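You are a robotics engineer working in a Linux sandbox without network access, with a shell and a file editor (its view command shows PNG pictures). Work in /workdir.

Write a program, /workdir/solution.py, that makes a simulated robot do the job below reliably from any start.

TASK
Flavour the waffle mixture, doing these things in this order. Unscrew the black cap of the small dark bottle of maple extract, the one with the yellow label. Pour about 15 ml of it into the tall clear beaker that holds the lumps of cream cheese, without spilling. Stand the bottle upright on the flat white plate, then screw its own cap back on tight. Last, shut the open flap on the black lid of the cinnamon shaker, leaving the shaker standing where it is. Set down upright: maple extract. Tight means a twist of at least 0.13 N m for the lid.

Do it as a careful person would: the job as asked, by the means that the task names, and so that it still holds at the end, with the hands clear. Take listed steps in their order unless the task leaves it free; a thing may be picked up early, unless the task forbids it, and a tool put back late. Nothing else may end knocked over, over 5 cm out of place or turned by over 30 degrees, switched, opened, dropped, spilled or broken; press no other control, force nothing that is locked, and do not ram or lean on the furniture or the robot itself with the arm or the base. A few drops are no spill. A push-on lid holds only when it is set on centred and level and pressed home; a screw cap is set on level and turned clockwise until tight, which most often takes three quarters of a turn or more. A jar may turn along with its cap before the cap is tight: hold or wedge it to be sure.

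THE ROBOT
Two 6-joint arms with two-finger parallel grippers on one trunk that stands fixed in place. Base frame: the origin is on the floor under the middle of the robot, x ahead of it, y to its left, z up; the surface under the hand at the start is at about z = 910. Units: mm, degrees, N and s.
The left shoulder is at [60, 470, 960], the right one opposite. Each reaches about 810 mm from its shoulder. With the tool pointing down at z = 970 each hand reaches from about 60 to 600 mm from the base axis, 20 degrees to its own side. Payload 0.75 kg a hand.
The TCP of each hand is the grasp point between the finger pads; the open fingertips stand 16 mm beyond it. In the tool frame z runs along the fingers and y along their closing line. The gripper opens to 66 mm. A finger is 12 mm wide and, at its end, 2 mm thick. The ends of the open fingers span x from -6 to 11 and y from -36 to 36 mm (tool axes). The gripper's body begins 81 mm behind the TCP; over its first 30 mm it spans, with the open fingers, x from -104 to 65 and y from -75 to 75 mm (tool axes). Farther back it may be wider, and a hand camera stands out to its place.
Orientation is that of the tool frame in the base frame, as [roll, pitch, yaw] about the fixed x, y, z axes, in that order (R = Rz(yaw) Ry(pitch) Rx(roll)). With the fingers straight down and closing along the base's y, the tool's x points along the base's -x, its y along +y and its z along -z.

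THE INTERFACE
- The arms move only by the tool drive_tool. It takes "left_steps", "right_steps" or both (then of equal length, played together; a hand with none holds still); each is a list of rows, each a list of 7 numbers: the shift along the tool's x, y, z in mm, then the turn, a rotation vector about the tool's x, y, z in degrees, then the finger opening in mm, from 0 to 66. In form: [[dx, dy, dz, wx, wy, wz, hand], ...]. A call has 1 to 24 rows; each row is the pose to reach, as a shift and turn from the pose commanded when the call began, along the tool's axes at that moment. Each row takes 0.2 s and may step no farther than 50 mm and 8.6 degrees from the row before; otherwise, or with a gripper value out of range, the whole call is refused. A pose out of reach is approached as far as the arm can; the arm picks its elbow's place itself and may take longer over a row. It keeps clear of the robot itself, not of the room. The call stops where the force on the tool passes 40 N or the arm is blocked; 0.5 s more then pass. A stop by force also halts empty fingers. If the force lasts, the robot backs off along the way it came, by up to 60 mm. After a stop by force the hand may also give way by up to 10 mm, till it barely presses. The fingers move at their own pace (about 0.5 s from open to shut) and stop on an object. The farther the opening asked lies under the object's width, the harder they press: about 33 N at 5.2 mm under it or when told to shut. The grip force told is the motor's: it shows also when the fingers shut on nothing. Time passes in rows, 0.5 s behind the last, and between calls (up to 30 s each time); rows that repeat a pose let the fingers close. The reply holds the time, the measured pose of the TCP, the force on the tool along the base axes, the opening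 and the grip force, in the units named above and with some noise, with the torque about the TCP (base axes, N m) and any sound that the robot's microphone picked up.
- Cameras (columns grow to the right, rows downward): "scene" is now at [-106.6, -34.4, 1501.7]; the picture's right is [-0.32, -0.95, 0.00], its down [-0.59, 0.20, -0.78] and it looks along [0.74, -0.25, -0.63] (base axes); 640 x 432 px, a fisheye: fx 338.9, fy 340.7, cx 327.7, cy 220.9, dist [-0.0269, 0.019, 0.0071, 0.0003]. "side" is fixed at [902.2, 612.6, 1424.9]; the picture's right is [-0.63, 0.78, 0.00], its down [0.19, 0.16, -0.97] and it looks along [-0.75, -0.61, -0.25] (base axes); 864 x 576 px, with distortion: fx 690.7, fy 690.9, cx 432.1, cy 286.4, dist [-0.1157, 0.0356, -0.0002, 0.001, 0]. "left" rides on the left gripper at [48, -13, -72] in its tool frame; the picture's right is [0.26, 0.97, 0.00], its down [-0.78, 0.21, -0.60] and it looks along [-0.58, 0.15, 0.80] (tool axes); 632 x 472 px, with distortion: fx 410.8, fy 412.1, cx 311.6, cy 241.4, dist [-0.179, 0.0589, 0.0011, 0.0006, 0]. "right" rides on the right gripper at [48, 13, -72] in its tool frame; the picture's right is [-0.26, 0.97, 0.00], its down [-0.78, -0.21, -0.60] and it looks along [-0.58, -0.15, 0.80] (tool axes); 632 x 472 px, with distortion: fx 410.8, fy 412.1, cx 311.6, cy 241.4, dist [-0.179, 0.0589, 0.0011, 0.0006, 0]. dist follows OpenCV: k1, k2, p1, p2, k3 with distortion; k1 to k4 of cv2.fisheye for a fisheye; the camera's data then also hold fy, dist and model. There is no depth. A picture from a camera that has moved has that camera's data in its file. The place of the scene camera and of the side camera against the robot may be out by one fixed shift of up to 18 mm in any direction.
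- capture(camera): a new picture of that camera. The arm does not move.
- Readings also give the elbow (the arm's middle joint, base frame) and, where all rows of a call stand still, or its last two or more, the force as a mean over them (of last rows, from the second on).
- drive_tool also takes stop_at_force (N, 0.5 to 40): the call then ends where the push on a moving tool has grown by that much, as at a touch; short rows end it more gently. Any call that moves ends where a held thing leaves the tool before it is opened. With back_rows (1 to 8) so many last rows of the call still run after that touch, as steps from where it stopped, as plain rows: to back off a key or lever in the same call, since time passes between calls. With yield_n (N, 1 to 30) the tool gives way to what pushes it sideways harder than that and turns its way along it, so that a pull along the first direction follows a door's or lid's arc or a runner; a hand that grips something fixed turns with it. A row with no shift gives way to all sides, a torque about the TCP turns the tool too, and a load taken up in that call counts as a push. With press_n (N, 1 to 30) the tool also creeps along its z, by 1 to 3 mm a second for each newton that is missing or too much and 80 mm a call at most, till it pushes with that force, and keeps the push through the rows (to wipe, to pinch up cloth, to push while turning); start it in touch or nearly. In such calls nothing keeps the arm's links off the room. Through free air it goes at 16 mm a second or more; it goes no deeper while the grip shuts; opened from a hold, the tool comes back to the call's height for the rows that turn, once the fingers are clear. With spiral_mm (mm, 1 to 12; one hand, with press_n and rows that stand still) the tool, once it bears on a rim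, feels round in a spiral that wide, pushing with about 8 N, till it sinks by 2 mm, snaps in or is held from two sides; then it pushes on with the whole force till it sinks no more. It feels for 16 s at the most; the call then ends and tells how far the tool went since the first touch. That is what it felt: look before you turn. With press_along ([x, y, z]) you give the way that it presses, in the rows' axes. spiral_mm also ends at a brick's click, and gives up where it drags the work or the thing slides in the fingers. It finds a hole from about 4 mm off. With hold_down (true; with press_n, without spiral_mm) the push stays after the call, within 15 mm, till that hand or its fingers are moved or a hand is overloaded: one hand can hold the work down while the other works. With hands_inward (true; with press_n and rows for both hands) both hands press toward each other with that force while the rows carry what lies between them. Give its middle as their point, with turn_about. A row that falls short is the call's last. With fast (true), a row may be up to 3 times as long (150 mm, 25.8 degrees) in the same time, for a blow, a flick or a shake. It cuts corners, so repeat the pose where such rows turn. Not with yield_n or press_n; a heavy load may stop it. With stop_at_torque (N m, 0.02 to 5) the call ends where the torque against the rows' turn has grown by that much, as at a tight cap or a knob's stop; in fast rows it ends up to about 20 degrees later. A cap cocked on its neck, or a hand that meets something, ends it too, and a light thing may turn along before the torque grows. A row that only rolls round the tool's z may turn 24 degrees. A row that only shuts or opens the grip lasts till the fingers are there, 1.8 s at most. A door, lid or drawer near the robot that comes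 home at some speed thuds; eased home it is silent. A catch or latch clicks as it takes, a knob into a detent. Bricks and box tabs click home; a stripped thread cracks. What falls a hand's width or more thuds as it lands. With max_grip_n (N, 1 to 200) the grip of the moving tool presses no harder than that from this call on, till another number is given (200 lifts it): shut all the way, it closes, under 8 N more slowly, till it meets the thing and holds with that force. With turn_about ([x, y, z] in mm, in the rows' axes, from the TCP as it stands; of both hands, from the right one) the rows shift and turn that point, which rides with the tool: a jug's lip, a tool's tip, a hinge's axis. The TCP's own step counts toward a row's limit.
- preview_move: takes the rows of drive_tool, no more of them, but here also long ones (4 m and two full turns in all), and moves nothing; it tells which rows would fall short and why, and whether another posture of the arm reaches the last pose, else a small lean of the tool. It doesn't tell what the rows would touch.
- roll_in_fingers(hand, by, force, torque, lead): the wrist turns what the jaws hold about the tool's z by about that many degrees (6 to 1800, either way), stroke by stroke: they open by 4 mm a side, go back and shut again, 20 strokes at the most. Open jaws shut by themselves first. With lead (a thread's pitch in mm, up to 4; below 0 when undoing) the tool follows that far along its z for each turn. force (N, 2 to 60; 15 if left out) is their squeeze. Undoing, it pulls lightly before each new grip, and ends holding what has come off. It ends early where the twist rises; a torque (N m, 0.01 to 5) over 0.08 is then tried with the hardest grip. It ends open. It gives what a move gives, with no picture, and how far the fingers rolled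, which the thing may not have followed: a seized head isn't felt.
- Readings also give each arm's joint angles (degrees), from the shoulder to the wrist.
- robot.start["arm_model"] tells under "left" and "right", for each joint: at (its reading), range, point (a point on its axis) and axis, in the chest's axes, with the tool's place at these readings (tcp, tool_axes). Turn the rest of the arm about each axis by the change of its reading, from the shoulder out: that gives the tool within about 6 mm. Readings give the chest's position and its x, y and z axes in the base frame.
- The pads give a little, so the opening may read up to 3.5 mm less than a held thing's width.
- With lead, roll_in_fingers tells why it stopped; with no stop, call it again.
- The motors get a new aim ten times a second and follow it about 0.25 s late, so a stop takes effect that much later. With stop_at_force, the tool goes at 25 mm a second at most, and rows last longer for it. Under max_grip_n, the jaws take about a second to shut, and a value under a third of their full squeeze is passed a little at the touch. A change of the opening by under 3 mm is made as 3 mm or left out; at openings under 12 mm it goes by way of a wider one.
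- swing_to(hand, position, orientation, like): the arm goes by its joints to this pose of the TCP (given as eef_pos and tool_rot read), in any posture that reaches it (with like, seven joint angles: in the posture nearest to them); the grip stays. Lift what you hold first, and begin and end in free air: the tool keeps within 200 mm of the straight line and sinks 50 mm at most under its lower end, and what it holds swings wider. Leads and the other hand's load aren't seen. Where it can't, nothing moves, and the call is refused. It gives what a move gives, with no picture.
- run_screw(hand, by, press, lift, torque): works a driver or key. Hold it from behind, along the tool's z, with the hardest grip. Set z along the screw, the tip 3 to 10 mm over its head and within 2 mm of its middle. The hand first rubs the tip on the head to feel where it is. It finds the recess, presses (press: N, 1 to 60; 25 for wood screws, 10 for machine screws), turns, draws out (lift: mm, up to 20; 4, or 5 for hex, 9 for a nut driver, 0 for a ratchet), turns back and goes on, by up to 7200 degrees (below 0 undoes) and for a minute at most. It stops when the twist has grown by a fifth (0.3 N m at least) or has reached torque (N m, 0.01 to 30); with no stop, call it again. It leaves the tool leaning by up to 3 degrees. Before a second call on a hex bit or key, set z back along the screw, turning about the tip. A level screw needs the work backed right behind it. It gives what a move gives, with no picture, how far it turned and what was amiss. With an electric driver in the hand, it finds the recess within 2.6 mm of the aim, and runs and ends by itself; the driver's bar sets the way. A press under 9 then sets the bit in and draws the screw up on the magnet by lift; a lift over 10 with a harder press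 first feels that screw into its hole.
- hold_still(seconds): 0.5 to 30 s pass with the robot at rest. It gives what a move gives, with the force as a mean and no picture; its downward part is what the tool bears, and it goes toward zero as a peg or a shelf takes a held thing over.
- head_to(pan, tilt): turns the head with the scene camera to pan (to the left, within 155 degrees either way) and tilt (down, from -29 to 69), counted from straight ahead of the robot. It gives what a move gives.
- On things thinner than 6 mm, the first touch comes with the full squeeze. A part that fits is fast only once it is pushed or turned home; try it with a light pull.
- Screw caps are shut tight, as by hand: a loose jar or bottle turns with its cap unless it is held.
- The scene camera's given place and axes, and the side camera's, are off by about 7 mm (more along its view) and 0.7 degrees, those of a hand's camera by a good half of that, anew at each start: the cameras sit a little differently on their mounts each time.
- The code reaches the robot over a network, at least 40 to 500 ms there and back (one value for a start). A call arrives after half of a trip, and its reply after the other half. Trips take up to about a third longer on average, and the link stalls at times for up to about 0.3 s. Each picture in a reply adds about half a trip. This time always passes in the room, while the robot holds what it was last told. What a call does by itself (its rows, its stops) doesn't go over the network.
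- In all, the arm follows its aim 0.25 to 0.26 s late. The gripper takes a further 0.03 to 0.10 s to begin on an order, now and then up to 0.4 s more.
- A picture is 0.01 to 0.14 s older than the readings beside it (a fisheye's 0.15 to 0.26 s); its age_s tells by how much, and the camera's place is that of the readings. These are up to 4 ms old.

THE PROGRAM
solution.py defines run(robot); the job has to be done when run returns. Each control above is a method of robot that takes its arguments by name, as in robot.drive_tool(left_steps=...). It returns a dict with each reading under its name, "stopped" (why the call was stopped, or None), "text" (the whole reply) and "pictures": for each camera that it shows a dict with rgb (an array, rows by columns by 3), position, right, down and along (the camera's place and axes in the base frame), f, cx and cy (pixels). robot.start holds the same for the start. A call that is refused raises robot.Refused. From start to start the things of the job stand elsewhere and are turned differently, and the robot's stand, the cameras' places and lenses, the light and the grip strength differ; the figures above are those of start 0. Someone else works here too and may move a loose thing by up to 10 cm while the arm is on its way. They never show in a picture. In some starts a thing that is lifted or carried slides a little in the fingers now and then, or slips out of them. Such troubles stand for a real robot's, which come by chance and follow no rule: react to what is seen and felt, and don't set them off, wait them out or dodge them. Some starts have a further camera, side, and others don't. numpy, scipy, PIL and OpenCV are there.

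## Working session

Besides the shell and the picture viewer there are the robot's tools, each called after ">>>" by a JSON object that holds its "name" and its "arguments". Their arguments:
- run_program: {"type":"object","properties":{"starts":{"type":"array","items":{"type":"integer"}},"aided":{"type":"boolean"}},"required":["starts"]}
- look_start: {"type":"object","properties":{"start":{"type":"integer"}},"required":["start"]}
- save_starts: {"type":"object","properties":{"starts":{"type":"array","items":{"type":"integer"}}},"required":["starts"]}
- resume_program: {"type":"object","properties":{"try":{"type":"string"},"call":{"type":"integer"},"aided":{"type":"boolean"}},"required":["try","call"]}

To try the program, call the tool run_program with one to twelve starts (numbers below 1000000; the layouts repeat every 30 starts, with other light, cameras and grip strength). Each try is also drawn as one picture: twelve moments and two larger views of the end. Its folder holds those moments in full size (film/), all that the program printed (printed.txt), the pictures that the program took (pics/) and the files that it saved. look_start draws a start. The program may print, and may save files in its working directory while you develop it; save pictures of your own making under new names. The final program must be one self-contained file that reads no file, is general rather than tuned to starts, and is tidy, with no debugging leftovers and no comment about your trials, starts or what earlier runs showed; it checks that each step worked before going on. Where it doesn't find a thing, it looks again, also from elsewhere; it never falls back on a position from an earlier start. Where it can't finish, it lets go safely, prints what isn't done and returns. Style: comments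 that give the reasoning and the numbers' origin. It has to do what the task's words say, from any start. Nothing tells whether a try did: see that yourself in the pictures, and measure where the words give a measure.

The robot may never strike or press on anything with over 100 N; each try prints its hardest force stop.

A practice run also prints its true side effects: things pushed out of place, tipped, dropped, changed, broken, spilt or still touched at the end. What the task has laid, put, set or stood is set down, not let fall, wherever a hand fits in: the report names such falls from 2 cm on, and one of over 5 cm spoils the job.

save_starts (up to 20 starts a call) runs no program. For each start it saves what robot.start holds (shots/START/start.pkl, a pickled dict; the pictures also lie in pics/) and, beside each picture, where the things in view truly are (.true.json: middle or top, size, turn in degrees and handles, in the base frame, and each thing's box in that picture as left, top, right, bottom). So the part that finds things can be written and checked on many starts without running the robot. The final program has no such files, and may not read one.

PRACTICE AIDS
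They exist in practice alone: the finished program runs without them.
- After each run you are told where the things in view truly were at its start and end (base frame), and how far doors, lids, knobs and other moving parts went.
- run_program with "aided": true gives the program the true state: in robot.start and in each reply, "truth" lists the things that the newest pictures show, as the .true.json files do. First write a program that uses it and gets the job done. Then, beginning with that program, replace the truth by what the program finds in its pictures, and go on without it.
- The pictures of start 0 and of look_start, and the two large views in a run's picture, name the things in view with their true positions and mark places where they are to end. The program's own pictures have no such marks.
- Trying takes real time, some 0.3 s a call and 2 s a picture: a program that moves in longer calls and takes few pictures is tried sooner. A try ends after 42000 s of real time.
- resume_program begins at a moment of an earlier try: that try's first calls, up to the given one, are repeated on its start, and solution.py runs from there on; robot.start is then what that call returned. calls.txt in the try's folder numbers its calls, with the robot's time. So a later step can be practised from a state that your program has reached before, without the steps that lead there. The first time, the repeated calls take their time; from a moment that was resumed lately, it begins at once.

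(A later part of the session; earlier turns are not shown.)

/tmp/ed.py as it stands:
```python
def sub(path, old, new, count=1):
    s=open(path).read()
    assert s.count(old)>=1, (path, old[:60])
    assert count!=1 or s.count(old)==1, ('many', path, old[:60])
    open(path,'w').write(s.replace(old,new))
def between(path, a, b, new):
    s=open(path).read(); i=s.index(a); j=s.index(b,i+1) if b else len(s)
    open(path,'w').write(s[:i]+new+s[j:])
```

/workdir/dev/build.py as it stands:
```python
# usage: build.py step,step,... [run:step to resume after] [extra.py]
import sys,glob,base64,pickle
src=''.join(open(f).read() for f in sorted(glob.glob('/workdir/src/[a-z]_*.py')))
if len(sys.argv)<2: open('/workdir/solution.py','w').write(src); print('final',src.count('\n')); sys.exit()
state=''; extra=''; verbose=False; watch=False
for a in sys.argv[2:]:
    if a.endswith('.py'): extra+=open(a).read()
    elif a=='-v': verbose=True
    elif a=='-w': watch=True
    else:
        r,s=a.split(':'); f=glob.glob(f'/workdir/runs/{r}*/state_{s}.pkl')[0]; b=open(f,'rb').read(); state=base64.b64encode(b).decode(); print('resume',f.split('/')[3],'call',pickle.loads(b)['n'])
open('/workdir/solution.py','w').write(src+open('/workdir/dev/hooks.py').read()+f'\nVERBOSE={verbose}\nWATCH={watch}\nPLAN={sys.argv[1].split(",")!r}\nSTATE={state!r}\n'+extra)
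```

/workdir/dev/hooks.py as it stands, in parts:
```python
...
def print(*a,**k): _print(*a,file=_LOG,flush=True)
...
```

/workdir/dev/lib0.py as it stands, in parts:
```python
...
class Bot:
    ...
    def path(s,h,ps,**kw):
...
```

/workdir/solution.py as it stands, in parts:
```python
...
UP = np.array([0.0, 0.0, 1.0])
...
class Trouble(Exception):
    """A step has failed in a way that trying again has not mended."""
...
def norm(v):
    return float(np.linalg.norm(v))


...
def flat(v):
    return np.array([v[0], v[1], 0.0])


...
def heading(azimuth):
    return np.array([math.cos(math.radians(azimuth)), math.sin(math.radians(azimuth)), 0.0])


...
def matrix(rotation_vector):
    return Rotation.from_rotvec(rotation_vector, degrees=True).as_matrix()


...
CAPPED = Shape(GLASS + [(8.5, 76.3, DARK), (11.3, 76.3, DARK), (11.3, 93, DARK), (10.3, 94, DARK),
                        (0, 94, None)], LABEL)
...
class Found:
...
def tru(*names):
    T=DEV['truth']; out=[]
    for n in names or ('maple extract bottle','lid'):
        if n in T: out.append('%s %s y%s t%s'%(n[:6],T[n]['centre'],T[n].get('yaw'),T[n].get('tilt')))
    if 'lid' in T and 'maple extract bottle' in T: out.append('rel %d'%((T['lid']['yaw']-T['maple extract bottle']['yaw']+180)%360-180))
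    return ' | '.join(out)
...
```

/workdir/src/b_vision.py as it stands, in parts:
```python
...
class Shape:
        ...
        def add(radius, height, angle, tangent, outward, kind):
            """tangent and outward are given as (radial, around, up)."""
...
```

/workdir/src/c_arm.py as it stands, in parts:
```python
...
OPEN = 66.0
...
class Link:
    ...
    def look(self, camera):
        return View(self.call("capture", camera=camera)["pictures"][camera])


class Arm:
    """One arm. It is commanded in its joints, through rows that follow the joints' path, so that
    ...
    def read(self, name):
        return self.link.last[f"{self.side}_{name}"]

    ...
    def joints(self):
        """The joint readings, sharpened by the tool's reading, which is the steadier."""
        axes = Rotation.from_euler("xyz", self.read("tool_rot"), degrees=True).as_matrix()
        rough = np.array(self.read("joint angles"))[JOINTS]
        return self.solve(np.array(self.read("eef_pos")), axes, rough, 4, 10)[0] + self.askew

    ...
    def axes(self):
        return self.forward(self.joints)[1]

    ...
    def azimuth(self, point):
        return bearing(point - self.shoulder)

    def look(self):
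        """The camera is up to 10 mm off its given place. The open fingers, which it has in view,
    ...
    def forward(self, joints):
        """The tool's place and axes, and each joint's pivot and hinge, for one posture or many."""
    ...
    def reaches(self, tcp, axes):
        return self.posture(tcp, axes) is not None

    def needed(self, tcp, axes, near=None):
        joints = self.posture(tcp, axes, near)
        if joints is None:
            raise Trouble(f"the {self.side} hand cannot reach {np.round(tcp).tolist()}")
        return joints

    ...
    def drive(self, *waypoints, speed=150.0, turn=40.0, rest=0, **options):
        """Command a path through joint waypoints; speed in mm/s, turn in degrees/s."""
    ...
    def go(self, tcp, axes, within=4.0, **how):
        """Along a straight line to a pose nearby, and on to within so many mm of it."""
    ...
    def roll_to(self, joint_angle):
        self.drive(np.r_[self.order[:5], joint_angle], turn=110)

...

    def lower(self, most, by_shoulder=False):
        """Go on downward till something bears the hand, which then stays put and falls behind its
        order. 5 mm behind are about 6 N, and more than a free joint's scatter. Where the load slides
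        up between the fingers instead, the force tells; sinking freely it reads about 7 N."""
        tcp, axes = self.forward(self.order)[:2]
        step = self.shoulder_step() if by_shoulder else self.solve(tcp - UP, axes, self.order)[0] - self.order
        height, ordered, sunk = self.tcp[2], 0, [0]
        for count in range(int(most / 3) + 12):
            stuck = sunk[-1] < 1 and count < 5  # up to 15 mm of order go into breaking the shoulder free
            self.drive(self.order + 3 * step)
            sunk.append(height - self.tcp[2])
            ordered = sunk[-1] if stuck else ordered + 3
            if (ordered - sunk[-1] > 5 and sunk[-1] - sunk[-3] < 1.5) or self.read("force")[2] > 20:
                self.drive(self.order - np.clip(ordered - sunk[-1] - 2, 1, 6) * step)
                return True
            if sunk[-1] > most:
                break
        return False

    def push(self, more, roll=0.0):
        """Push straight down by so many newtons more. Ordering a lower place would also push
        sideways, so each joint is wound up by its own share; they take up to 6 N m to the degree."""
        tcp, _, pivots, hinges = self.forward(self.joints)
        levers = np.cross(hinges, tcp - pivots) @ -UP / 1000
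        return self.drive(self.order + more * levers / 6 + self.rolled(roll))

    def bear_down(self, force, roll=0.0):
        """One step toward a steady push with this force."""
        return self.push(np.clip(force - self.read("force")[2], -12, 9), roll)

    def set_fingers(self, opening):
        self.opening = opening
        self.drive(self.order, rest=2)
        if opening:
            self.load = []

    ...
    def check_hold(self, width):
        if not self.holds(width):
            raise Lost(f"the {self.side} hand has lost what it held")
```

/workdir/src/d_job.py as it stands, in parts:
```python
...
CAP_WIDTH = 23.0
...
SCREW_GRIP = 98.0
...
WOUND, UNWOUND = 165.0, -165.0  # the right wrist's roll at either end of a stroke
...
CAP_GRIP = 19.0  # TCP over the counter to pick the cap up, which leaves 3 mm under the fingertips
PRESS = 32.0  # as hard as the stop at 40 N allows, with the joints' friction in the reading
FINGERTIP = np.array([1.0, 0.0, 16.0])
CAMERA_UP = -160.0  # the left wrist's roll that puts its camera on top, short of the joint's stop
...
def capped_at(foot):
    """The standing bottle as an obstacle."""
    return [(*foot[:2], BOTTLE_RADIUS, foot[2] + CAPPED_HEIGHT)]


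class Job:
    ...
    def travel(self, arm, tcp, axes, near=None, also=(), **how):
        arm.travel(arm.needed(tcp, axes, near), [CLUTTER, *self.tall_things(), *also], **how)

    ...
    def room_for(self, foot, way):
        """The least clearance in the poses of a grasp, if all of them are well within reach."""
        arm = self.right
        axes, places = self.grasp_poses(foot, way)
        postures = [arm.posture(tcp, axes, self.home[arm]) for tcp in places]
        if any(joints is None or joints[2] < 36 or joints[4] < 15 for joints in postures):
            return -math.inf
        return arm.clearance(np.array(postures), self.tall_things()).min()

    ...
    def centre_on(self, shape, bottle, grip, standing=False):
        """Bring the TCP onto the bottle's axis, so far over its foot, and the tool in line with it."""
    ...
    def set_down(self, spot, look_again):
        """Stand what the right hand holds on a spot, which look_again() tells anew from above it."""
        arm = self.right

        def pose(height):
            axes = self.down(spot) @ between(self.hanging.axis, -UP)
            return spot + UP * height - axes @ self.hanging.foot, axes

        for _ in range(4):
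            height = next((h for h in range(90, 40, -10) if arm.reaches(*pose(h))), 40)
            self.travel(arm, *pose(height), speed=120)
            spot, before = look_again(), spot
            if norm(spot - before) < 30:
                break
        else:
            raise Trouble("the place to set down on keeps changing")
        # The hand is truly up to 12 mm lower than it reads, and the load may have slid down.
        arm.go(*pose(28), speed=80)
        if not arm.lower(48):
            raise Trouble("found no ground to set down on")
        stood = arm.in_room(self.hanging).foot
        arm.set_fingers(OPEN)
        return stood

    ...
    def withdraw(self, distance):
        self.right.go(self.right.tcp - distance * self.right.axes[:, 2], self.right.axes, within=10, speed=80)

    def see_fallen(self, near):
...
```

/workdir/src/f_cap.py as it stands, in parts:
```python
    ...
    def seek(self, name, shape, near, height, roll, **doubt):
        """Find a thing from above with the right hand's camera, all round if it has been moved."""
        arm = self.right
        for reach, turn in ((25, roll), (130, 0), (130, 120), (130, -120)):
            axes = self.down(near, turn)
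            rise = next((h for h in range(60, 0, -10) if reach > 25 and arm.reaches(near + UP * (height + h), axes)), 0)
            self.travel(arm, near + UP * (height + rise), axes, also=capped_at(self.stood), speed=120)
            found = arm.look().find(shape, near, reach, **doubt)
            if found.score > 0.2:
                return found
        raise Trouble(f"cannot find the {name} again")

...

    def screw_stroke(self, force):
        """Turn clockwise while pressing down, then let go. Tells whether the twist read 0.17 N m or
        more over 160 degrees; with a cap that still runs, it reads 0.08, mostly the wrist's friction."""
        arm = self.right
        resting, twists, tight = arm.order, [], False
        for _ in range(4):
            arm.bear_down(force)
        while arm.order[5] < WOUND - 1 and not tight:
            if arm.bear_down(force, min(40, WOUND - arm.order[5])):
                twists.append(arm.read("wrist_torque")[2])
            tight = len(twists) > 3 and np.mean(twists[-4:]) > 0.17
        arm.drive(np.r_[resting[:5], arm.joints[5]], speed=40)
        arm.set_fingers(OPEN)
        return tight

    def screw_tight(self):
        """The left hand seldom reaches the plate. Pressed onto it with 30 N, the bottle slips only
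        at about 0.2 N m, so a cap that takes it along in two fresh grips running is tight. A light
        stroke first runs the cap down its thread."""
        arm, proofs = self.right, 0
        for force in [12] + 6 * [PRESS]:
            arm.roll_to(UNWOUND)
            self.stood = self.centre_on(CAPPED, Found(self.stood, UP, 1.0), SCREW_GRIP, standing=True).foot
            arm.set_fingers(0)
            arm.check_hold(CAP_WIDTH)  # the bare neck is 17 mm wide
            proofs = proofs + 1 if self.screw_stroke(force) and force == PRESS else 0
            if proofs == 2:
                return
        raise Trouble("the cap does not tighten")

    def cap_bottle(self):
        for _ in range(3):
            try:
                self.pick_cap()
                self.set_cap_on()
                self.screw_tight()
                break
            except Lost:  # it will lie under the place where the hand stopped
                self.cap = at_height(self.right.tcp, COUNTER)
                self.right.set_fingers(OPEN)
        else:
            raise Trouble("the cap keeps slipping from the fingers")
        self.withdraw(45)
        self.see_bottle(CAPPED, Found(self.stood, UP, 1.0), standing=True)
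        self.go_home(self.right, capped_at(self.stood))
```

```bash
cd /workdir; sed -n '/== park_cap/,$p' runs/072_start24/log.txt | grep -v "^   lower\|fingers 66" | cut -c1-150 | awk '/== set_cap_on/{f=1} f||/stood|PLATE|centred|==|mouth/' | head -120; tail -9 runs/072_start54/log.txt | cut -c1-220
```

```text
== park_cap call 143 t 184.8 real 39 maple  [101.0, -38.0, 1032.0] y128.0 t2 | lid [506.0, -408.0, 919.0] y-146.0 t0 | rel 86
   centred UNCAPPED calls 8 moved [-1.3 -0.8 -8.3] miss [ 0.9 -0.6  0.5] lean [0.8 0.2] sc 0.58
   find (168, 'right') PLATE_RIM 0.72 [ 551.1 -239.9  913.4] d [-1.4  2.5  3.4] lean [-0.  0.]
   stood [ 527.  -250.4  922. ]
   centred UNCAPPED calls 4 moved [  5.3  -3.7 -11. ] miss [-0.8  0.2 -0.1] lean [ 0.5 -0. ] sc 0.52
== stand_on_plate call 188 t 245.6 real 85 maple  [525.0, -237.0, 962.0] y-21.0 t0 | lid [506.0, -408.0, 919.0] y-146.0 t0 | rel -125
== pick_cap call 201 t 264.2 real 21 maple  [525.0, -237.0, 962.0] y-21.0 t0 | lid [505.0, -407.0, 993.0] y-145.0 t0 | rel -124
   mouth moved [0.4 0.4 0. ]
== set_cap_on 229 maple  [526.0, -238.0, 962.0] y-21.0 t0 | lid [526.0, -238.0, 1005.0] y-50.0 t0 | rel -29
   mouth err [ 0.2 -0.8]
== set_cap_on call 229 t 287.7 real 33 maple  [526.0, -238.0, 962.0] y-21.0 t0 | lid [526.0, -238.0, 1005.0] y-50.0 t0 | rel -29
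   find (231, 'right') CAPPED 0.44 [ 534.5 -253.   919. ] d [ 1.4 -0.2  0.8] lean [-0.1  0.2]
   find (240, 'right') CAPPED 0.39 [ 534.  -252.   919.1] d [-0.  -0.   0.1] lean [ 0.3 -0.2]
   find (248, 'right') CAPPED 0.34 [ 535.  -253.   919.1] d [-0.7 -0.  -0. ] lean [0.4 0.1]
   centred CAPPED calls 18 moved [4.8 0.4 6.7] miss [-1.1  0.8 -1.8] lean [ 0.4 -0.2] sc 0.34
   fingers 0 249 right [ 538.5 -251.5 1015.1] q [  24.5   37.2   42.9   -0.    99.4 -165.3] lead [-0.2 -1.1  1.8  0.4 -0.9 -0.2] gap 21.4 F [3.3, 1.1,
   bear 250 12 F [-12.4, -5.6, -0.1] T 0.0 [ 538.5 -251.5 1015. ] q6 -165 lean [0.5 0.2] 
   bear 251 12 F [15.5, 7.3, 21.0] T -0.05 [ 538.5 -251.6 1014.7] q6 -165 lean [0.4 0.3] 
   bear 252 12 F [-13.8, -6.1, 1.7] T -0.03 [ 538.5 -251.8 1014.8] q6 -165 lean [0.4 0.3] 
   bear 253 12 F [6.8, 2.1, 18.7] T -0.09 [ 538.5 -251.7 1014.8] q6 -165 lean [0.5 0.3] 
   bear 254 12 F [-2.1, -1.6, 9.6] T 0.06 [ 539.1 -253.5 1014.5] q6 -126 lean [0.5 0.2] 
   bear 255 12 F [-3.2, -1.8, 9.7] T 0.05 [ 538.4 -253.4 1014.1] q6 -86 lean [0.4 0.3] 
   bear 256 12 F [-12.5, -6.3, 6.8] T 0.02 [ 537.6 -251.9 1014.1] q6 -46 lean [0.3 0.2] 
   bear 257 12 F [0.1, 1.7, 17.7] T 0.06 [ 536.8 -251.3 1013.6] q6 -6 lean [-0.   0.3] 
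   bear 258 12 F [-16.5, -6.0, 4.8] T 0.0 [ 536.2 -249.4 1012.9] q6 34 lean [0.  0.5] 
   bear 259 12 F [18.0, 11.3, 25.7] T 0.06 [ 536.2 -247.7 1012.7] q6 74 lean [0.2 0.6] 
   bear 260 12 F [-9.7, -3.9, 1.6] T 0.05 [ 538.8 -249.6 1012.4] q6 114 lean [0.4 0.3] 
   bear 261 12 F [-12.7, -6.6, 7.1] T 0.05 [ 540.4 -254.9 1012. ] q6 154 lean [ 0.3 -0.1] 
   bear 262 12 F [19.4, 7.4, 27.5] T 0.19 [ 540.4 -254.9 1011.8] q6 164 lean [ 0.3 -0.1] 
   find (266, 'right') CAPPED 0.47 [ 540.3 -257.1  919.2] d [ 3.2 -4.4  0.1] lean [-0.4  0.1]
   find (275, 'right') CAPPED 0.53 [ 538.1 -257.2  918.9] d [ 0.1 -0.5 -0.3] lean [-0.4  0.1]
   find (282, 'right') CAPPED 0.50 [ 536.4 -256.7  919.6] d [0.3 0.2 0.7] lean [-0.2  0. ]
   centred CAPPED calls 17 moved [-4.9 -4.9  6. ] miss [ 1.2  0.1 -0.8] lean [ 0. -0.] sc 0.50
   fingers 0 283 right [ 534.5 -257.  1016.3] q [  24.2   36.    44.6   -0.1   99.5 -164.4] lead [-0.1 -0.8  1.   0.4 -0.6  0.1] gap 21.8 F [-9.5, -4.
   bear 284 32.0 F [17.5, 7.6, 21.1] T 0.03 [ 534.7 -256.9 1016.1] q6 -164 lean [-0.1 -0.2] 
   bear 285 32.0 F [17.4, 7.2, 26.4] T -0.02 [ 534.6 -256.9 1016.1] q6 -164 lean [ 0.1 -0.2] 
   bear 286 32.0 F [0.4, 0.8, 19.6] T -0.04 [ 534.5 -256.9 1015.9] q6 -164 lean [-0.  -0.1] 
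   bear 287 32.0 F [9.9, 5.2, 30.1] T -0.06 [ 534.6 -257.  1015.8] q6 -164 lean [-0.  -0.1] 
   bear 288 32.0 F [6.0, 2.8, 30.1] T 0.21 [ 534.2 -257.2 1015.7] q6 -126 lean [-0.3 -0.1] 
   STOP 289 stopped in row 2 (right hand): the force on the tool passed its limit at 40 N (the readings are from after the stop); the commanded pose i
   bear 289 32.0 F [14.8, 6.1, 10.9] T -0.04 [ 534.2 -257.4 1016.1] q6 -122 lean [-0.2 -0. ] 
   bear 290 32.0 F [-6.5, -2.4, 3.6] T 0.12 [ 533.9 -256.9 1016. ] q6 -83 lean [-0.1 -0.1] 
   bear 291 32.0 F [1.7, 0.4, 13.7] T 0.12 [ 533.4 -256.7 1016.1] q6 -43 lean [-0.3 -0.1] 
   bear 292 32.0 F [4.8, 2.9, 21.9] T 0.14 [ 533.  -256.2 1016. ] q6 -4 lean [-0.3 -0.1] 
   bear 293 32.0 F [14.4, 7.3, 33.1] T 0.19 [ 532.5 -255.9 1015.6] q6 36 lean [-0.3 -0.1] 
   STOP 294 stopped in row 2 (right hand): the force on the tool passed its limit at 40 N (the readings are from after the stop); the commanded pose i
   bear 294 32.0 F [12.2, 5.0, 6.8] T -0.09 [ 532.9 -256.1 1016.1] q6 37 lean [-0.2 -0. ] 
   bear 295 32.0 F [10.8, 4.4, 11.6] T 0.1 [ 532.6 -255.9 1016. ] q6 76 lean [-0.3 -0. ] 
   bear 296 32.0 F [-1.4, -0.3, 11.8] T 0.08 [ 532.4 -255.7 1015.9] q6 116 lean [-0.1 -0. ] 
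   bear 297 32.0 F [10.7, 4.8, 24.5] T 0.16 [ 532.1 -255.3 1015.7] q6 156 lean [-0.4 -0.1] 
   bear 298 32.0 F [16.6, 8.4, 33.7] T 0.19 [ 532.2 -255.1 1015.6] q6 163 lean [-0.3 -0.1] 
   find (302, 'right') CAPPED 0.51 [ 532.5 -255.   919.2] d [-3.   1.7 -0.4] lean [ 0.1 -0. ]
   find (311, 'right') CAPPED 0.51 [ 532.9 -255.9  918.9] d [-0.1 -0.6 -0.2] lean [0.1 0.2]
   find (317, 'right') CAPPED 0.48 [ 533.2 -254.5  919. ] d [-0.2  0.4  0.1] lean [ 0.2 -0.3]
   find (320, 'right') CAPPED 0.50 [ 534.6 -255.9  919.2] d [0.4 0.  0.2] lean [-0.3  0.1]
   centred CAPPED calls 19 moved [ 1.1  1.8 -1.2] miss [-1.2 -0.1 -1. ] lean [ 0.2 -0.3] sc 0.50
   fingers 0 321 right [ 534.7 -254.7 1015.7] q [  24.3   36.1   44.7    0.3   99.1 -163.9] lead [ 0.   0.5 -0.  -0.  -0.1  0.8] gap 21.8 F [-22.5, -1
   bear 322 32.0 F [18.9, 8.2, 20.8] T 0.08 [ 534.6 -254.7 1015.2] q6 -164 lean [-0.   0.3] 
   bear 323 32.0 F [-13.9, -5.4, 7.5] T -0.02 [ 534.3 -254.8 1015.2] q6 -164 lean [0.1 0.3] 
   bear 324 32.0 F [-4.5, -2.9, 19.7] T 0.0 [ 534.5 -254.6 1015.1] q6 -164 lean [0.1 0.2] 
   STOP 325 stopped in row 1 (right hand): the force on the tool passed its limit at 40 N (the readings are from after the stop); the commanded pose i
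   bear 325 32.0 F [-8.7, -2.7, -2.8] T -0.06 [ 534.4 -254.8 1015.4] q6 -164 lean [0.  0.4] 
   bear 326 32.0 F [-9.2, -4.1, 1.0] T 0.05 [ 534.  -253.8 1015.6] q6 -124 lean [-0.2  0.4] 
   bear 327 32.0 F [15.3, 7.9, 19.8] T 0.11 [ 535.1 -253.  1015.3] q6 -85 lean [0.4 0.5] 
   bear 328 32.0 F [19.8, 9.2, 27.3] T 0.17 [ 535.6 -255.1 1015.2] q6 -45 lean [0.6 0.1] 
   bear 329 32.0 F [-7.5, -3.8, 15.7] T 0.15 [ 534.3 -256.2 1015.1] q6 -5 lean [ 0.3 -0. ] 
   bear 330 32.0 F [-9.2, -4.3, 21.6] T 0.07 [ 534.  -256.5 1014.9] q6 36 lean [ 0.1 -0. ] 
   STOP 331 stopped in row 4 (right hand): the force on the tool passed its limit at 40 N (the readings are from after the stop); the commanded pose i
   bear 331 32.0 F [9.6, 4.9, 7.9] T -0.07 [ 533.8 -256.2 1015.1] q6 48 lean [0.1 0.2] 
   bear 332 32.0 F [18.8, 8.7, 18.3] T 0.14 [ 533.7 -256.6 1014.9] q6 87 lean [ 0.1 -0. ] 
   bear 333 32.0 F [1.9, 2.0, 13.4] T 0.11 [ 533.6 -256.7 1014.9] q6 127 lean [ 0.1 -0. ] 
   bear 334 32.0 F [-8.1, -3.7, 13.8] T 0.1 [ 532.8 -256.9 1014.9] q6 164 lean [-0.1 -0.1] 
   find (338, 'right') CAPPED 0.44 [ 533.1 -258.1  919.3] d [-0.2 -2.9  0.1] lean [0.5 0.1]
   find (347, 'right') CAPPED 0.51 [ 535.9 -257.5  919.3] d [0.1 0.3 0. ] lean [-0.5 -0.1]
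   find (354, 'right') CAPPED 0.51 [ 533.5 -258.2  919. ] d [-0.  -0.1 -0.3] lean [0.1 0.1]
   centred CAPPED calls 17 moved [-1.9 -2.4 -1. ] miss [ 0.2  0.2 -2.5] lean [-0.3 -0.1] sc 0.51
   fingers 0 355 right [ 534.  -257.6 1014.3] q [  24.1   35.7   45.6    0.2   98.8 -164.3] lead [-0.1  0.2  0.6  0.3 -0.4  0.1] gap 21.8 F [1.5, 1.4,
   bear 356 32.0 F [20.8, 9.3, 21.1] T 0.0 [ 533.9 -257.7 1014.2] q6 -164 lean [-0.   0.1] 
   bear 357 32.0 F [-11.8, -4.6, 8.0] T -0.04 [ 533.6 -257.7 1014.2] q6 -164 lean [-0.   0.1] 
   bear 358 32.0 F [2.0, 1.0, 20.3] T -0.08 [ 533.6 -257.7 1014. ] q6 -164 lean [-0.   0.1] 
   STOP 359 stopped in row 1 (right hand): the force on the tool passed its limit at 40 N (the readings are from after the stop); the commanded pose i
   bear 359 32.0 F [-10.7, -5.3, -4.2] T -0.06 [ 533.4 -258.  1014.3] q6 -164 lean [-0.   0.2] 
   bear 360 32.0 F [9.0, 4.1, 11.8] T 0.1 [ 532.9 -257.8 1014.2] q6 -125 lean [-0.1  0.3] 
   bear 361 32.0 F [10.2, 4.8, 19.2] T 0.15 [ 532.4 -256.1 1014.4] q6 -85 lean [0.  0.4] 
   bear 362 32.0 F [-15.3, -5.2, 9.3] T 0.07 [ 532.5 -256.1 1014.3] q6 -45 lean [0.  0.3] 
   bear 363 32.0 F [-2.2, 0.6, 21.2] T 0.17 [ 532.5 -256.3 1014.1] q6 -5 lean [0.1 0.3] 
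   STOP 364 stopped in row 6 (right hand): the force on the tool passed its limit at 40 N (the readings are from after the stop); the commanded pose i
   bear 364 32.0 F [-2.1, 0.0, -1.1] T -0.06 [ 531.8 -257.3 1013.3] q6 24 lean [-0.1  0.1] 
   bear 365 32.0 F [-8.0, -3.2, 1.7] T 0.07 [ 530.9 -256.8 1013.1] q6 64 lean [-0.4  0.1] 
   bear 366 32.0 F [8.4, 3.7, 13.9] T 0.09 [ 531.1 -255.1 1012.7] q6 103 lean [-0.1  0.2] 
   bear 367 32.0 F [17.3, 8.5, 27.4] T 0.23 [ 530.9 -256.  1012.8] q6 143 lean [-0.2 -0.1] 
   bear 368 32.0 F [20.5, 9.1, 31.8] T 0.25 [ 530.8 -256.7 1012.6] q6 163 lean [-0.1 -0. ] 
   find (372, 'right') CAPPED 0.48 [ 531.7 -257.5  919.1] d [-2.   0.2  0.1] lean [-0.  -0.1]
   centred CAPPED calls 1 moved [-0.1 -0.4 -0. ] miss [-1.5  0.3 -1.6] lean [-0.3 -0.3] sc 0.48
   fingers 0 373 right [ 533.3 -257.7 1015.3] q [  24.1   35.5   45.7    0.2   98.9 -165.3] lead [-0.1  0.3  0.5  0.1 -0.4  0.3] gap 21.6 F [2.5, 1.4,
   bear 374 32.0 F [14.2, 5.9, 20.0] T 0.05 [ 533.4 -257.6 1015.1] q6 -165 lean [-0.3  0.1] 
   bear 375 32.0 F [-8.7, -4.0, 9.3] T -0.05 [ 533.2 -257.8 1015.1] q6 -165 lean [-0.2  0.1] 
   bear 376 32.0 F [19.7, 8.2, 31.9] T 0.01 [ 533.3 -258.1 1014.7] q6 -165 lean [-0.3  0.1] 
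   bear 377 32.0 F [9.8, 3.4, 27.7] T -0.03 [ 533.2 -258.1 1014.7] q6 -165 lean [-0.2  0.1] 
   bear 378 32.0 F [18.0, 6.8, 34.1] T 0.2 [ 532.3 -258.1 1014.7] q6 -126 lean [-0.3  0.1] 
   bear 379 32.0 F [1.2, 0.1, 24.0] T 0.18 [ 532.3 -257.1 1014.7] q6 -87 lean [-0.3  0.2] 
   STOP 380 stopped in row 4 (right hand): the force on the tool passed its limit at 40 N (the readings are from after the stop); the commanded pose i
   bear 380 32.0 F [20.1, 8.3, 11.8] T -0.01 [ 532.8 -256.9 1015.1] q6 -71 lean [-0.1  0.4] 
   bear 381 32.0 F [9.1, 3.5, 13.5] T 0.12 [ 532.4 -256.3 1015.2] q6 -32 lean [-0.1  0.4] 
   bear 382 32.0 F [20.8, 8.7, 22.2] T 0.13 [ 533.1 -256.9 1015. ] q6 7 lean [0.2 0.3] 
   bear 383 32.0 F [6.6, 1.3, 20.5] T 0.12 [ 532.5 -257.9 1014.9] q6 47 lean [0.1 0.1] 
   bear 384 32.0 F [18.5, 7.3, 35.1] T 0.2 [ 531.9 -257.8 1014.5] q6 87 lean [-0.1  0. ] 
   bear 385 32.0 F [-5.1, -2.7, -5.2] T 0.03 [ 531.7 -258.  1015.3] q6 127 lean [-0.1  0.1] 
   bear 386 32.0 F [-15.1, -7.1, 0.6] T 0.03 [ 531.3 -258.1 1015.2] q6 163 lean [-0.2 -0.1] 
   find (390, 'right') CAPPED 0.43 [ 536.2 -257.4  919. ] d [ 4.6  0.8 -0.1] lean [-0.2  0. ]
   find (399, 'right') CAPPED 0.47 [ 535.3 -256.5  918.9] d [0.  0.6 0. ] lean [ 0.1 -0. ]
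   centred CAPPED calls 10 moved [  1.3   0.5 -17.8] miss [ 0.4 -0.4  0.6] lean [-0.1  0. ] sc 0.47
   fingers 0 400 right [ 535.5 -257.3 1017. ] q [  24.1   36.3   44.     0.    99.8 -165.5] lead [-0.1  4.   1.3  0.2  0.1  1.5] gap 21.8 F [-23.6, -9
   bear 401 32.0 F [-0.5, 0.3, 8.8] T 0.04 [ 535.6 -257.2 1016.9] q6 -165 lean [-0.2 -0. ] 
   bear 402 32.0 F [8.5, 4.8, 20.3] T 0.03 [ 535.6 -257.1 1016.6] q6 -166 lean [-0.2 -0.1] 
   bear 403 32.0 F [-17.7, -6.0, 10.5] T -0.13 [ 535.7 -257.  1016.5] q6 -166 lean [-0.3 -0.3] 
   STOP 404 stopped in row 1 (right hand): the force on the tool passed its limit at 40 N (the readings are from after the stop); the commanded pose i
   bear 404 32.0 F [-10.4, -4.8, -4.1] T -0.08 [ 535.7 -257.3 1016.8] q6 -166 lean [-0.4 -0.1] 
   bear 405 32.0 F [-5.0, -3.3, 3.8] T 0.01 [ 535.7 -257.7 1016.9] q6 -126 lean [-0.4 -0.2] 
   bear 406 32.0 F [20.3, 9.0, 23.2] T 0.12 [ 534.8 -255.9 1016.5] q6 -86 lean [-0.3 -0. ] 
   lower 140 True [ 528.7 -250.3  983.4] by [ -3.   -1.6 -20.9] 
   fingers 66 141 right [ 526.  -252.2  964.1] q [24.8 34.1 58.   0.7 88.7 -0. ] lead [-0.2 -2.   0.2  0.5 -0.2 -0.2] gap 66.0 F [10.5, 4.6, 0.5] T 0.05
   stood [ 523.6 -252.2  922.2]
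   find (144, 'right') UNCAPPED 0.50 [ 522.9 -251.8  918.7] d [-0.6  0.5 -3.4] lean [ 2.4 -0.5]
   find (149, 'right') UNCAPPED 0.54 [ 535.2 -253.9  918.5] d [-0.3  0.5 -0.3] lean [-0. -0.]
   centred UNCAPPED calls 6 moved [ 11.5  -2.1 -12.4] miss [-0.6 -0.9 -1. ] lean [-0.8  0.1] sc 0.54
FAIL stand_on_plate [('stand_on_plate', 1461), ('withdraw', 1116), ('go', 689), ('needed', 610)] <run_path>.Trouble: the right hand cannot reach [536.0, -255.0, 1060.0]
    149 left [ 298.9  473.9 1163.8] q [ -0.5 -20.2  90.4  -0.5 108.6  -0.3] lead [ 0.1 -0.4 -0.5 -0.1  0.1  0.3] gap 65.8 F [1.5, 0.1, 0.1] T 0.0
    149 right [ 535.7 -254.8 1014.5] q [  24.3   37.3   42.7    0.1  100.7 -163.9] lead [-0.2 -0.4  1.1  0.4 -0.6 -0.4] gap 66.0 F [-5.2, -2.2, 2.1] T 0.01
```

```bash
cd /workdir; cat > dev/pressstat.py <<'EOF'
import glob,re,os,sys,numpy as np
np.set_printoptions(precision=3,suppress=True,linewidth=200)
lo=int(sys.argv[1]); rows=[]
for run in sorted(glob.glob('/workdir/runs/0[6789]*')):
    if int(os.path.basename(run)[:3])<lo or not os.path.exists(run+'/log.txt'): continue
    R=[];stops=set();stroke=0;txt=open(run+'/log.txt').read().split('== cap_bottle')[0]
    for l in txt.split('\n'):
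        if 'STOP' in l: stops.add(int(l.split()[1]))
        if 'fingers 0' in l: stroke+=1
        m=re.match(r'\s+bear (\d+) (\S+) F \[(.*?)\] T (\S+) \[(.*?)\] q6 (\S+)',l)
        if m:
            F=np.array(eval(m[3])); p=np.array(m[5].split(),float); d=p[:2]-[60,-470]; r=np.hypot(*d); d/=r
            R.append((int(m[1]),float(m[2]),F[:2]@d,F[2],float(m[4]),r,float(m[6]),int(m[1]) in stops,stroke,F[:2]@[-d[1],d[0]]))
    if not R: continue
    R=np.array(R); k=(R[:,1]>20)&(R[:,6]>-150)&(R[:,7]==0); l=(R[:,1]<20)&(R[:,6]>-150)&(R[:,6]<60)
    if not k.any(): continue
    P=R[:,3]-R[:,2]*255/R[:,5]
    print(run[-12:],'r %d'%R[0,5],'n',k.sum(),'stops',int(R[:,7].sum()),'Fr %.0f±%.0f Fz %.1f±%.1f P %.1f±%.1f T %.2f±%.2f | loose T %.2f'%(R[k,2].mean(),R[k,2].std(),R[k,3].mean(),R[k,3].std(),P[k].mean(),P[k].std(),R[k,4].mean(),R[k,4].std(),R[l,4].mean()),re.findall(r'rel -?\d+',open(run+'/log.txt').read())[-1])
    rows.append(np.c_[P[k],R[k,2],R[k,9],R[k,4],R[k,5]])
A=np.vstack(rows); X=np.c_[np.ones(len(A)),A[:,:3]]; c=np.linalg.lstsq(X,A[:,3],rcond=None)[0]; print(c*100,(A[:,3]-X@c).std())
EOF
python3 dev/pressstat.py 67
```

```text
067_start133 r 319 n 8 stops 0 Fr 3±4 Fz 30.4±4.5 P 28.1±1.5 T 0.21±0.04 | loose T 0.04 rel 59
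067_start134 r 363 n 9 stops 1 Fr 5±5 Fz 24.4±9.5 P 21.0±7.3 T 0.20±0.08 | loose T 0.08 rel 65
067_start135 r 409 n 19 stops 2 Fr 4±5 Fz 21.2±12.5 P 18.5±10.3 T 0.18±0.10 | loose T 0.07 rel 63
067_start136 r 420 n 8 stops 0 Fr 5±5 Fz 30.9±4.0 P 27.7±1.9 T 0.22±0.03 | loose T 0.05 rel 62
067_start137 r 385 n 10 stops 1 Fr 5±4 Fz 24.4±8.2 P 21.0±7.7 T 0.20±0.06 | loose T 0.07 rel 63
067_start138 r 349 n 8 stops 0 Fr 5±3 Fz 31.8±2.6 P 27.9±1.2 T 0.27±0.04 | loose T 0.07 rel 56
067_start139 r 475 n 9 stops 2 Fr 8±6 Fz 21.5±7.2 P 17.3±7.2 T 0.17±0.06 | loose T 0.05 rel 67
067_start150 r 375 n 12 stops 1 Fr 6±4 Fz 26.8±7.1 P 22.7±6.4 T 0.18±0.05 | loose T 0.04 rel 68
067_start151 r 395 n 8 stops 1 Fr 4±5 Fz 26.5±8.4 P 23.7±8.6 T 0.23±0.07 | loose T 0.07 rel 75
067_start152 r 323 n 8 stops 0 Fr 5±4 Fz 32.0±1.9 P 27.8±3.0 T 0.29±0.02 | loose T 0.06 rel 65
067_start153 r 415 n 9 stops 2 Fr 6±3 Fz 23.5±9.5 P 19.8±8.7 T 0.20±0.08 | loose T 0.06 rel 54
067_start154 r 287 n 8 stops 0 Fr 4±2 Fz 30.7±2.9 P 27.6±2.1 T 0.27±0.02 | loose T 0.07 rel 64
070_start133 r 322 n 8 stops 0 Fr 3±3 Fz 31.1±2.4 P 28.4±2.0 T 0.24±0.02 | loose T 0.06 rel 65
070_start134 r 361 n 10 stops 1 Fr 5±6 Fz 25.2±10.3 P 21.7±7.2 T 0.23±0.09 | loose T 0.08 rel 67
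070_start135 r 414 n 12 stops 2 Fr 8±4 Fz 24.0±9.3 P 19.1±8.6 T 0.17±0.08 | loose T 0.05 rel 61
070_start136 r 425 n 11 stops 2 Fr 6±5 Fz 21.6±9.5 P 18.3±8.0 T 0.17±0.07 | loose T 0.05 rel 64
070_start137 r 389 n 8 stops 0 Fr 2±6 Fz 30.3±4.6 P 29.0±3.1 T 0.25±0.02 | loose T 0.07 rel 63
070_start138 r 350 n 8 stops 0 Fr 2±3 Fz 30.6±2.6 P 28.9±1.9 T 0.23±0.03 | loose T 0.06 rel 74
070_start139 r 476 n 10 stops 1 Fr 4±6 Fz 24.5±8.7 P 22.5±7.7 T 0.19±0.06 | loose T 0.06 rel 63
070_start150 r 374 n 8 stops 1 Fr 5±2 Fz 27.8±8.0 P 24.5±7.4 T 0.22±0.06 | loose T 0.05 rel 59
070_start152 r 321 n 8 stops 1 Fr 4±3 Fz 28.7±8.0 P 25.2±7.9 T 0.29±0.08 | loose T 0.08 rel 57
070_start153 r 412 n 8 stops 0 Fr 6±3 Fz 30.4±2.2 P 26.5±1.5 T 0.22±0.02 | loose T 0.06 rel 70
070_start154 r 287 n 8 stops 0 Fr 4±2 Fz 30.7±4.8 P 26.8±2.8 T 0.26±0.05 | loose T 0.04 rel 61
070_start155 r 321 n 10 stops 0 Fr 2±3 Fz 30.7±3.0 P 29.3±3.0 T 0.19±0.03 | loose T 0.05 rel 62
/072_start24 r 526 n 47 stops 12 Fr 4±12 Fz 16.8±10.4 P 14.6±7.1 T 0.12±0.06 | loose T 0.04 rel -29
/072_start25 r 419 n 8 stops 0 Fr -0±5 Fz 29.7±4.6 P 29.8±2.2 T 0.26±0.05 | loose T 0.07 rel 30
/072_start28 r 358 n 12 stops 2 Fr 4±3 Fz 24.0±8.5 P 20.8±7.6 T 0.17±0.05 | loose T 0.06 rel 84
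[ 1.981  0.771  0.189 -0.107] 0.03884921343973947
```

```bash
cd /workdir; cat > /tmp/e1.py <<'EOF'
exec(open('/tmp/ed.py').read())
A,D,F='/workdir/src/c_arm.py','/workdir/src/d_job.py','/workdir/src/f_cap.py'
sub(A,'''    def needed(self, tcp, axes, near=None):''','''    def leaning(self, tcp, axes):
        """A pose in free air, with the fingers tipped outward if it is out of reach otherwise."""
        tipped = (matrix(angle * heading(self.azimuth(tcp) - 90)) @ axes for angle in range(0, 16, 3))
        return tcp, next((other for other in tipped if self.reaches(tcp, other)), axes)

    def needed(self, tcp, axes, near=None):''')
sub(A,'''    def lower(self, most, by_shoulder=False):''','''    def pressing(self):
        """The downward push. The elbow's friction makes the force reading jump along the line from
        shoulder to wrist, by 20 N in a stretched arm, so only the part across that line is used."""
        force, line = np.array(self.read("force")), self.forward(self.joints)[2][4] - self.shoulder
        return force[2] - line[2] * (force @ flat(line)) / norm(flat(line)) ** 2

    def lower(self, most, by_shoulder=False):''')
sub(A,'''or self.read("force")[2] > 20:''','''or self.pressing() > 19:''')
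sub(A,'''force - self.read("force")[2], -12, 9)''','''force - self.pressing(), -12, 9)''')
sub(D,'''PRESS = 32.0  # as hard as the stop at 40 N allows, with the joints' friction in the reading
''','')
sub(D,'''        self.right.go(self.right.tcp - distance * self.right.axes[:, 2], self.right.axes, within=10, speed=80)
''','''        arm = self.right
        arm.go(*arm.leaning(arm.tcp - distance * arm.axes[:, 2], arm.axes), within=10, speed=80)
''')
sub(D,'''            self.travel(arm, *pose(height), speed=120)''','''            self.travel(arm, *arm.leaning(*pose(height)), speed=120)''')
sub(F,'''            self.travel(arm, near + UP * (height + rise), axes, also=capped_at(self.stood), speed=120)''',
'''            self.travel(arm, *arm.leaning(near + UP * (height + rise), axes), also=capped_at(self.stood), speed=120)''')
between(F,'    def screw_stroke(self, force):','    def cap_bottle(self):','''    def screw_stroke(self, force):
        """Turn clockwise while pressing down, then let go. Tells whether the cap has come up tight."""
        arm = self.right
        resting, twists, tight = arm.order, [], False
        for _ in range(30):
            if tight or arm.order[5] > WOUND - 1:
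                break
            if arm.pressing() < 0.8 * force:  # at the outset, and after a stop has taken the push off
                arm.bear_down(force)
            elif arm.bear_down(force, min(35, WOUND - arm.order[5])):
                twists.append(arm.read("wrist_torque")[2])
                tight = len(twists) > 3 and np.mean(twists[-4:]) > TIGHT
        if tight:  # the stop comes a quarter second late, so a last nip can press and twist harder by half
            arm.push(15, min(24, WOUND + 8 - arm.order[5]))
        arm.drive(np.r_[resting[:5], arm.joints[5]], speed=40)
        arm.set_fingers(OPEN)
        return tight

    def screw_tight(self):
        """The left hand seldom reaches the plate, so the bottle is held by pressing it down: it slips
        at about 0.006 N m to the newton. A light stroke runs the cap down its thread; then it has to
        come up tight in two fresh grips running."""
        arm, proofs = self.right, 0
        for stroke in range(7):
            arm.roll_to(UNWOUND)
            self.stood = self.centre_on(CAPPED, Found(self.stood, UP, 1.0), SCREW_GRIP, standing=True).foot
            arm.set_fingers(0)
            arm.check_hold(CAP_WIDTH)  # the bare neck is 17 mm wide
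            # The stop at 40 N goes by a reading with the friction in it, which grows as the elbow straightens.
            force = np.interp(arm.joints[2], (35, 75), (22, 28)) if stroke else 12
            proofs = proofs + 1 if self.screw_stroke(force) and stroke else 0
            if proofs == 2:
                return
        raise Trouble("the cap does not tighten")

''')
sub(D,'''FINGERTIP = np.array''','''# The wrist's twist reading under a steady push, with its own friction of 0.05 N m: 0.08 while the cap
# runs and about 0.22 when the bottle turns along. From this much on, the last nip passes 0.13 N m.
TIGHT = 0.15
FINGERTIP = np.array''')
EOF
python3 /tmp/e1.py; cat > dev/x14.py <<'EOF'

_ss=Job.screw_stroke
def _ss2(self,f):
    r=_ss(self,f); self.link.look('right'); print('== stroke %.1f'%f,r,tru(),tru('side plate')); return r
Job.screw_stroke=_ss2
_pu3=Arm.push
def _pu4(self,more,roll=0.):
    if more==15: self.link.look('right'); print('   before nip',tru())
    r=_pu3(self,more,roll); print('      P %.1f'%self.pressing()); return r
Arm.push=_pu4
EOF
python3 dev/build.py screw_tight,finish,shut_flap 072_start24:set_cap_on dev/x4.py dev/x8.py dev/x12.py dev/x14.py; python3 -m py_compile solution.py; awk 'length>120{print FILENAME": "FNR": "length}' src/*.py
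```

```text
resume 072_start24 call 229
```

>>> {"name": "resume_program", "arguments": {"try": "072_start24", "call": 229, "aided": true}}

```text
start 24: the program ran to its end; ended at 519 s after 213 calls; force stops 16, the hardest at 40 N; side effects: none; picture: runs/073_start24/film.png
truly, at the start (base frame, mm): maple extract bottle middle [479.0, -46.0, 955.0], turned -179.0 degrees; mixing beaker middle [529.0, 135.0, 1005.0], turned -67.0 degrees; side plate middle [552.0, -226.0, 920.0], turned 43.0 degrees; cinnamon shaker flap middle [579.0, 280.0, 1055.0], turned to 88.0 degrees (shut 0.0, open 110.0); cinnamon shaker cap middle [580.0, 280.0, 1029.0], turned -90.0 degrees; cinnamon shaker middle [580.0, 280.0, 972.0], turned -90.0 degrees; cream cheese slice middle [515.0, 130.0, 971.0]
truly, at the end (base frame, mm): maple extract bottle middle [524.0, -238.0, 962.0], turned 96.0 degrees; mixing beaker middle [529.0, 135.0, 1005.0], turned -67.0 degrees; side plate middle [552.0, -227.0, 920.0], turned 42.0 degrees; cinnamon shaker flap middle [575.0, 285.0, 1041.0], turned to -0.0 degrees (shut 0.0, open 110.0); lid middle [524.0, -238.0, 1002.0], turned 163.0 degrees; cinnamon shaker cap middle [589.0, 283.0, 1029.0], turned -98.0 degrees; cinnamon shaker middle [589.0, 283.0, 972.0], turned -98.0 degrees; cream cheese slice middle [515.0, 130.0, 971.0]
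truly, parts that move: cinnamon shaker flap turns from 0 (shut) to 110 (open) degrees: 88 at the start, -0 to 91.7 on the way, -0 at the end; blender button slides from 0 (shut) to 3 (open) mm: -0 at the start, -0 to -0 on the way, -0 at the end; left gadget drawer slides from 0 (shut) to 360 (open) mm: 0 at the start, 0 to 0 on the way, 0 at the end; cutlery drawer slides from 0 (shut) to 360 (open) mm: 0 at the start, 0 to 0 on the way, 0 at the end; right gadget drawer slides from 0 (shut) to 360 (open) mm: 0 at the start, 0 to 0 on the way, 0 at the end
```

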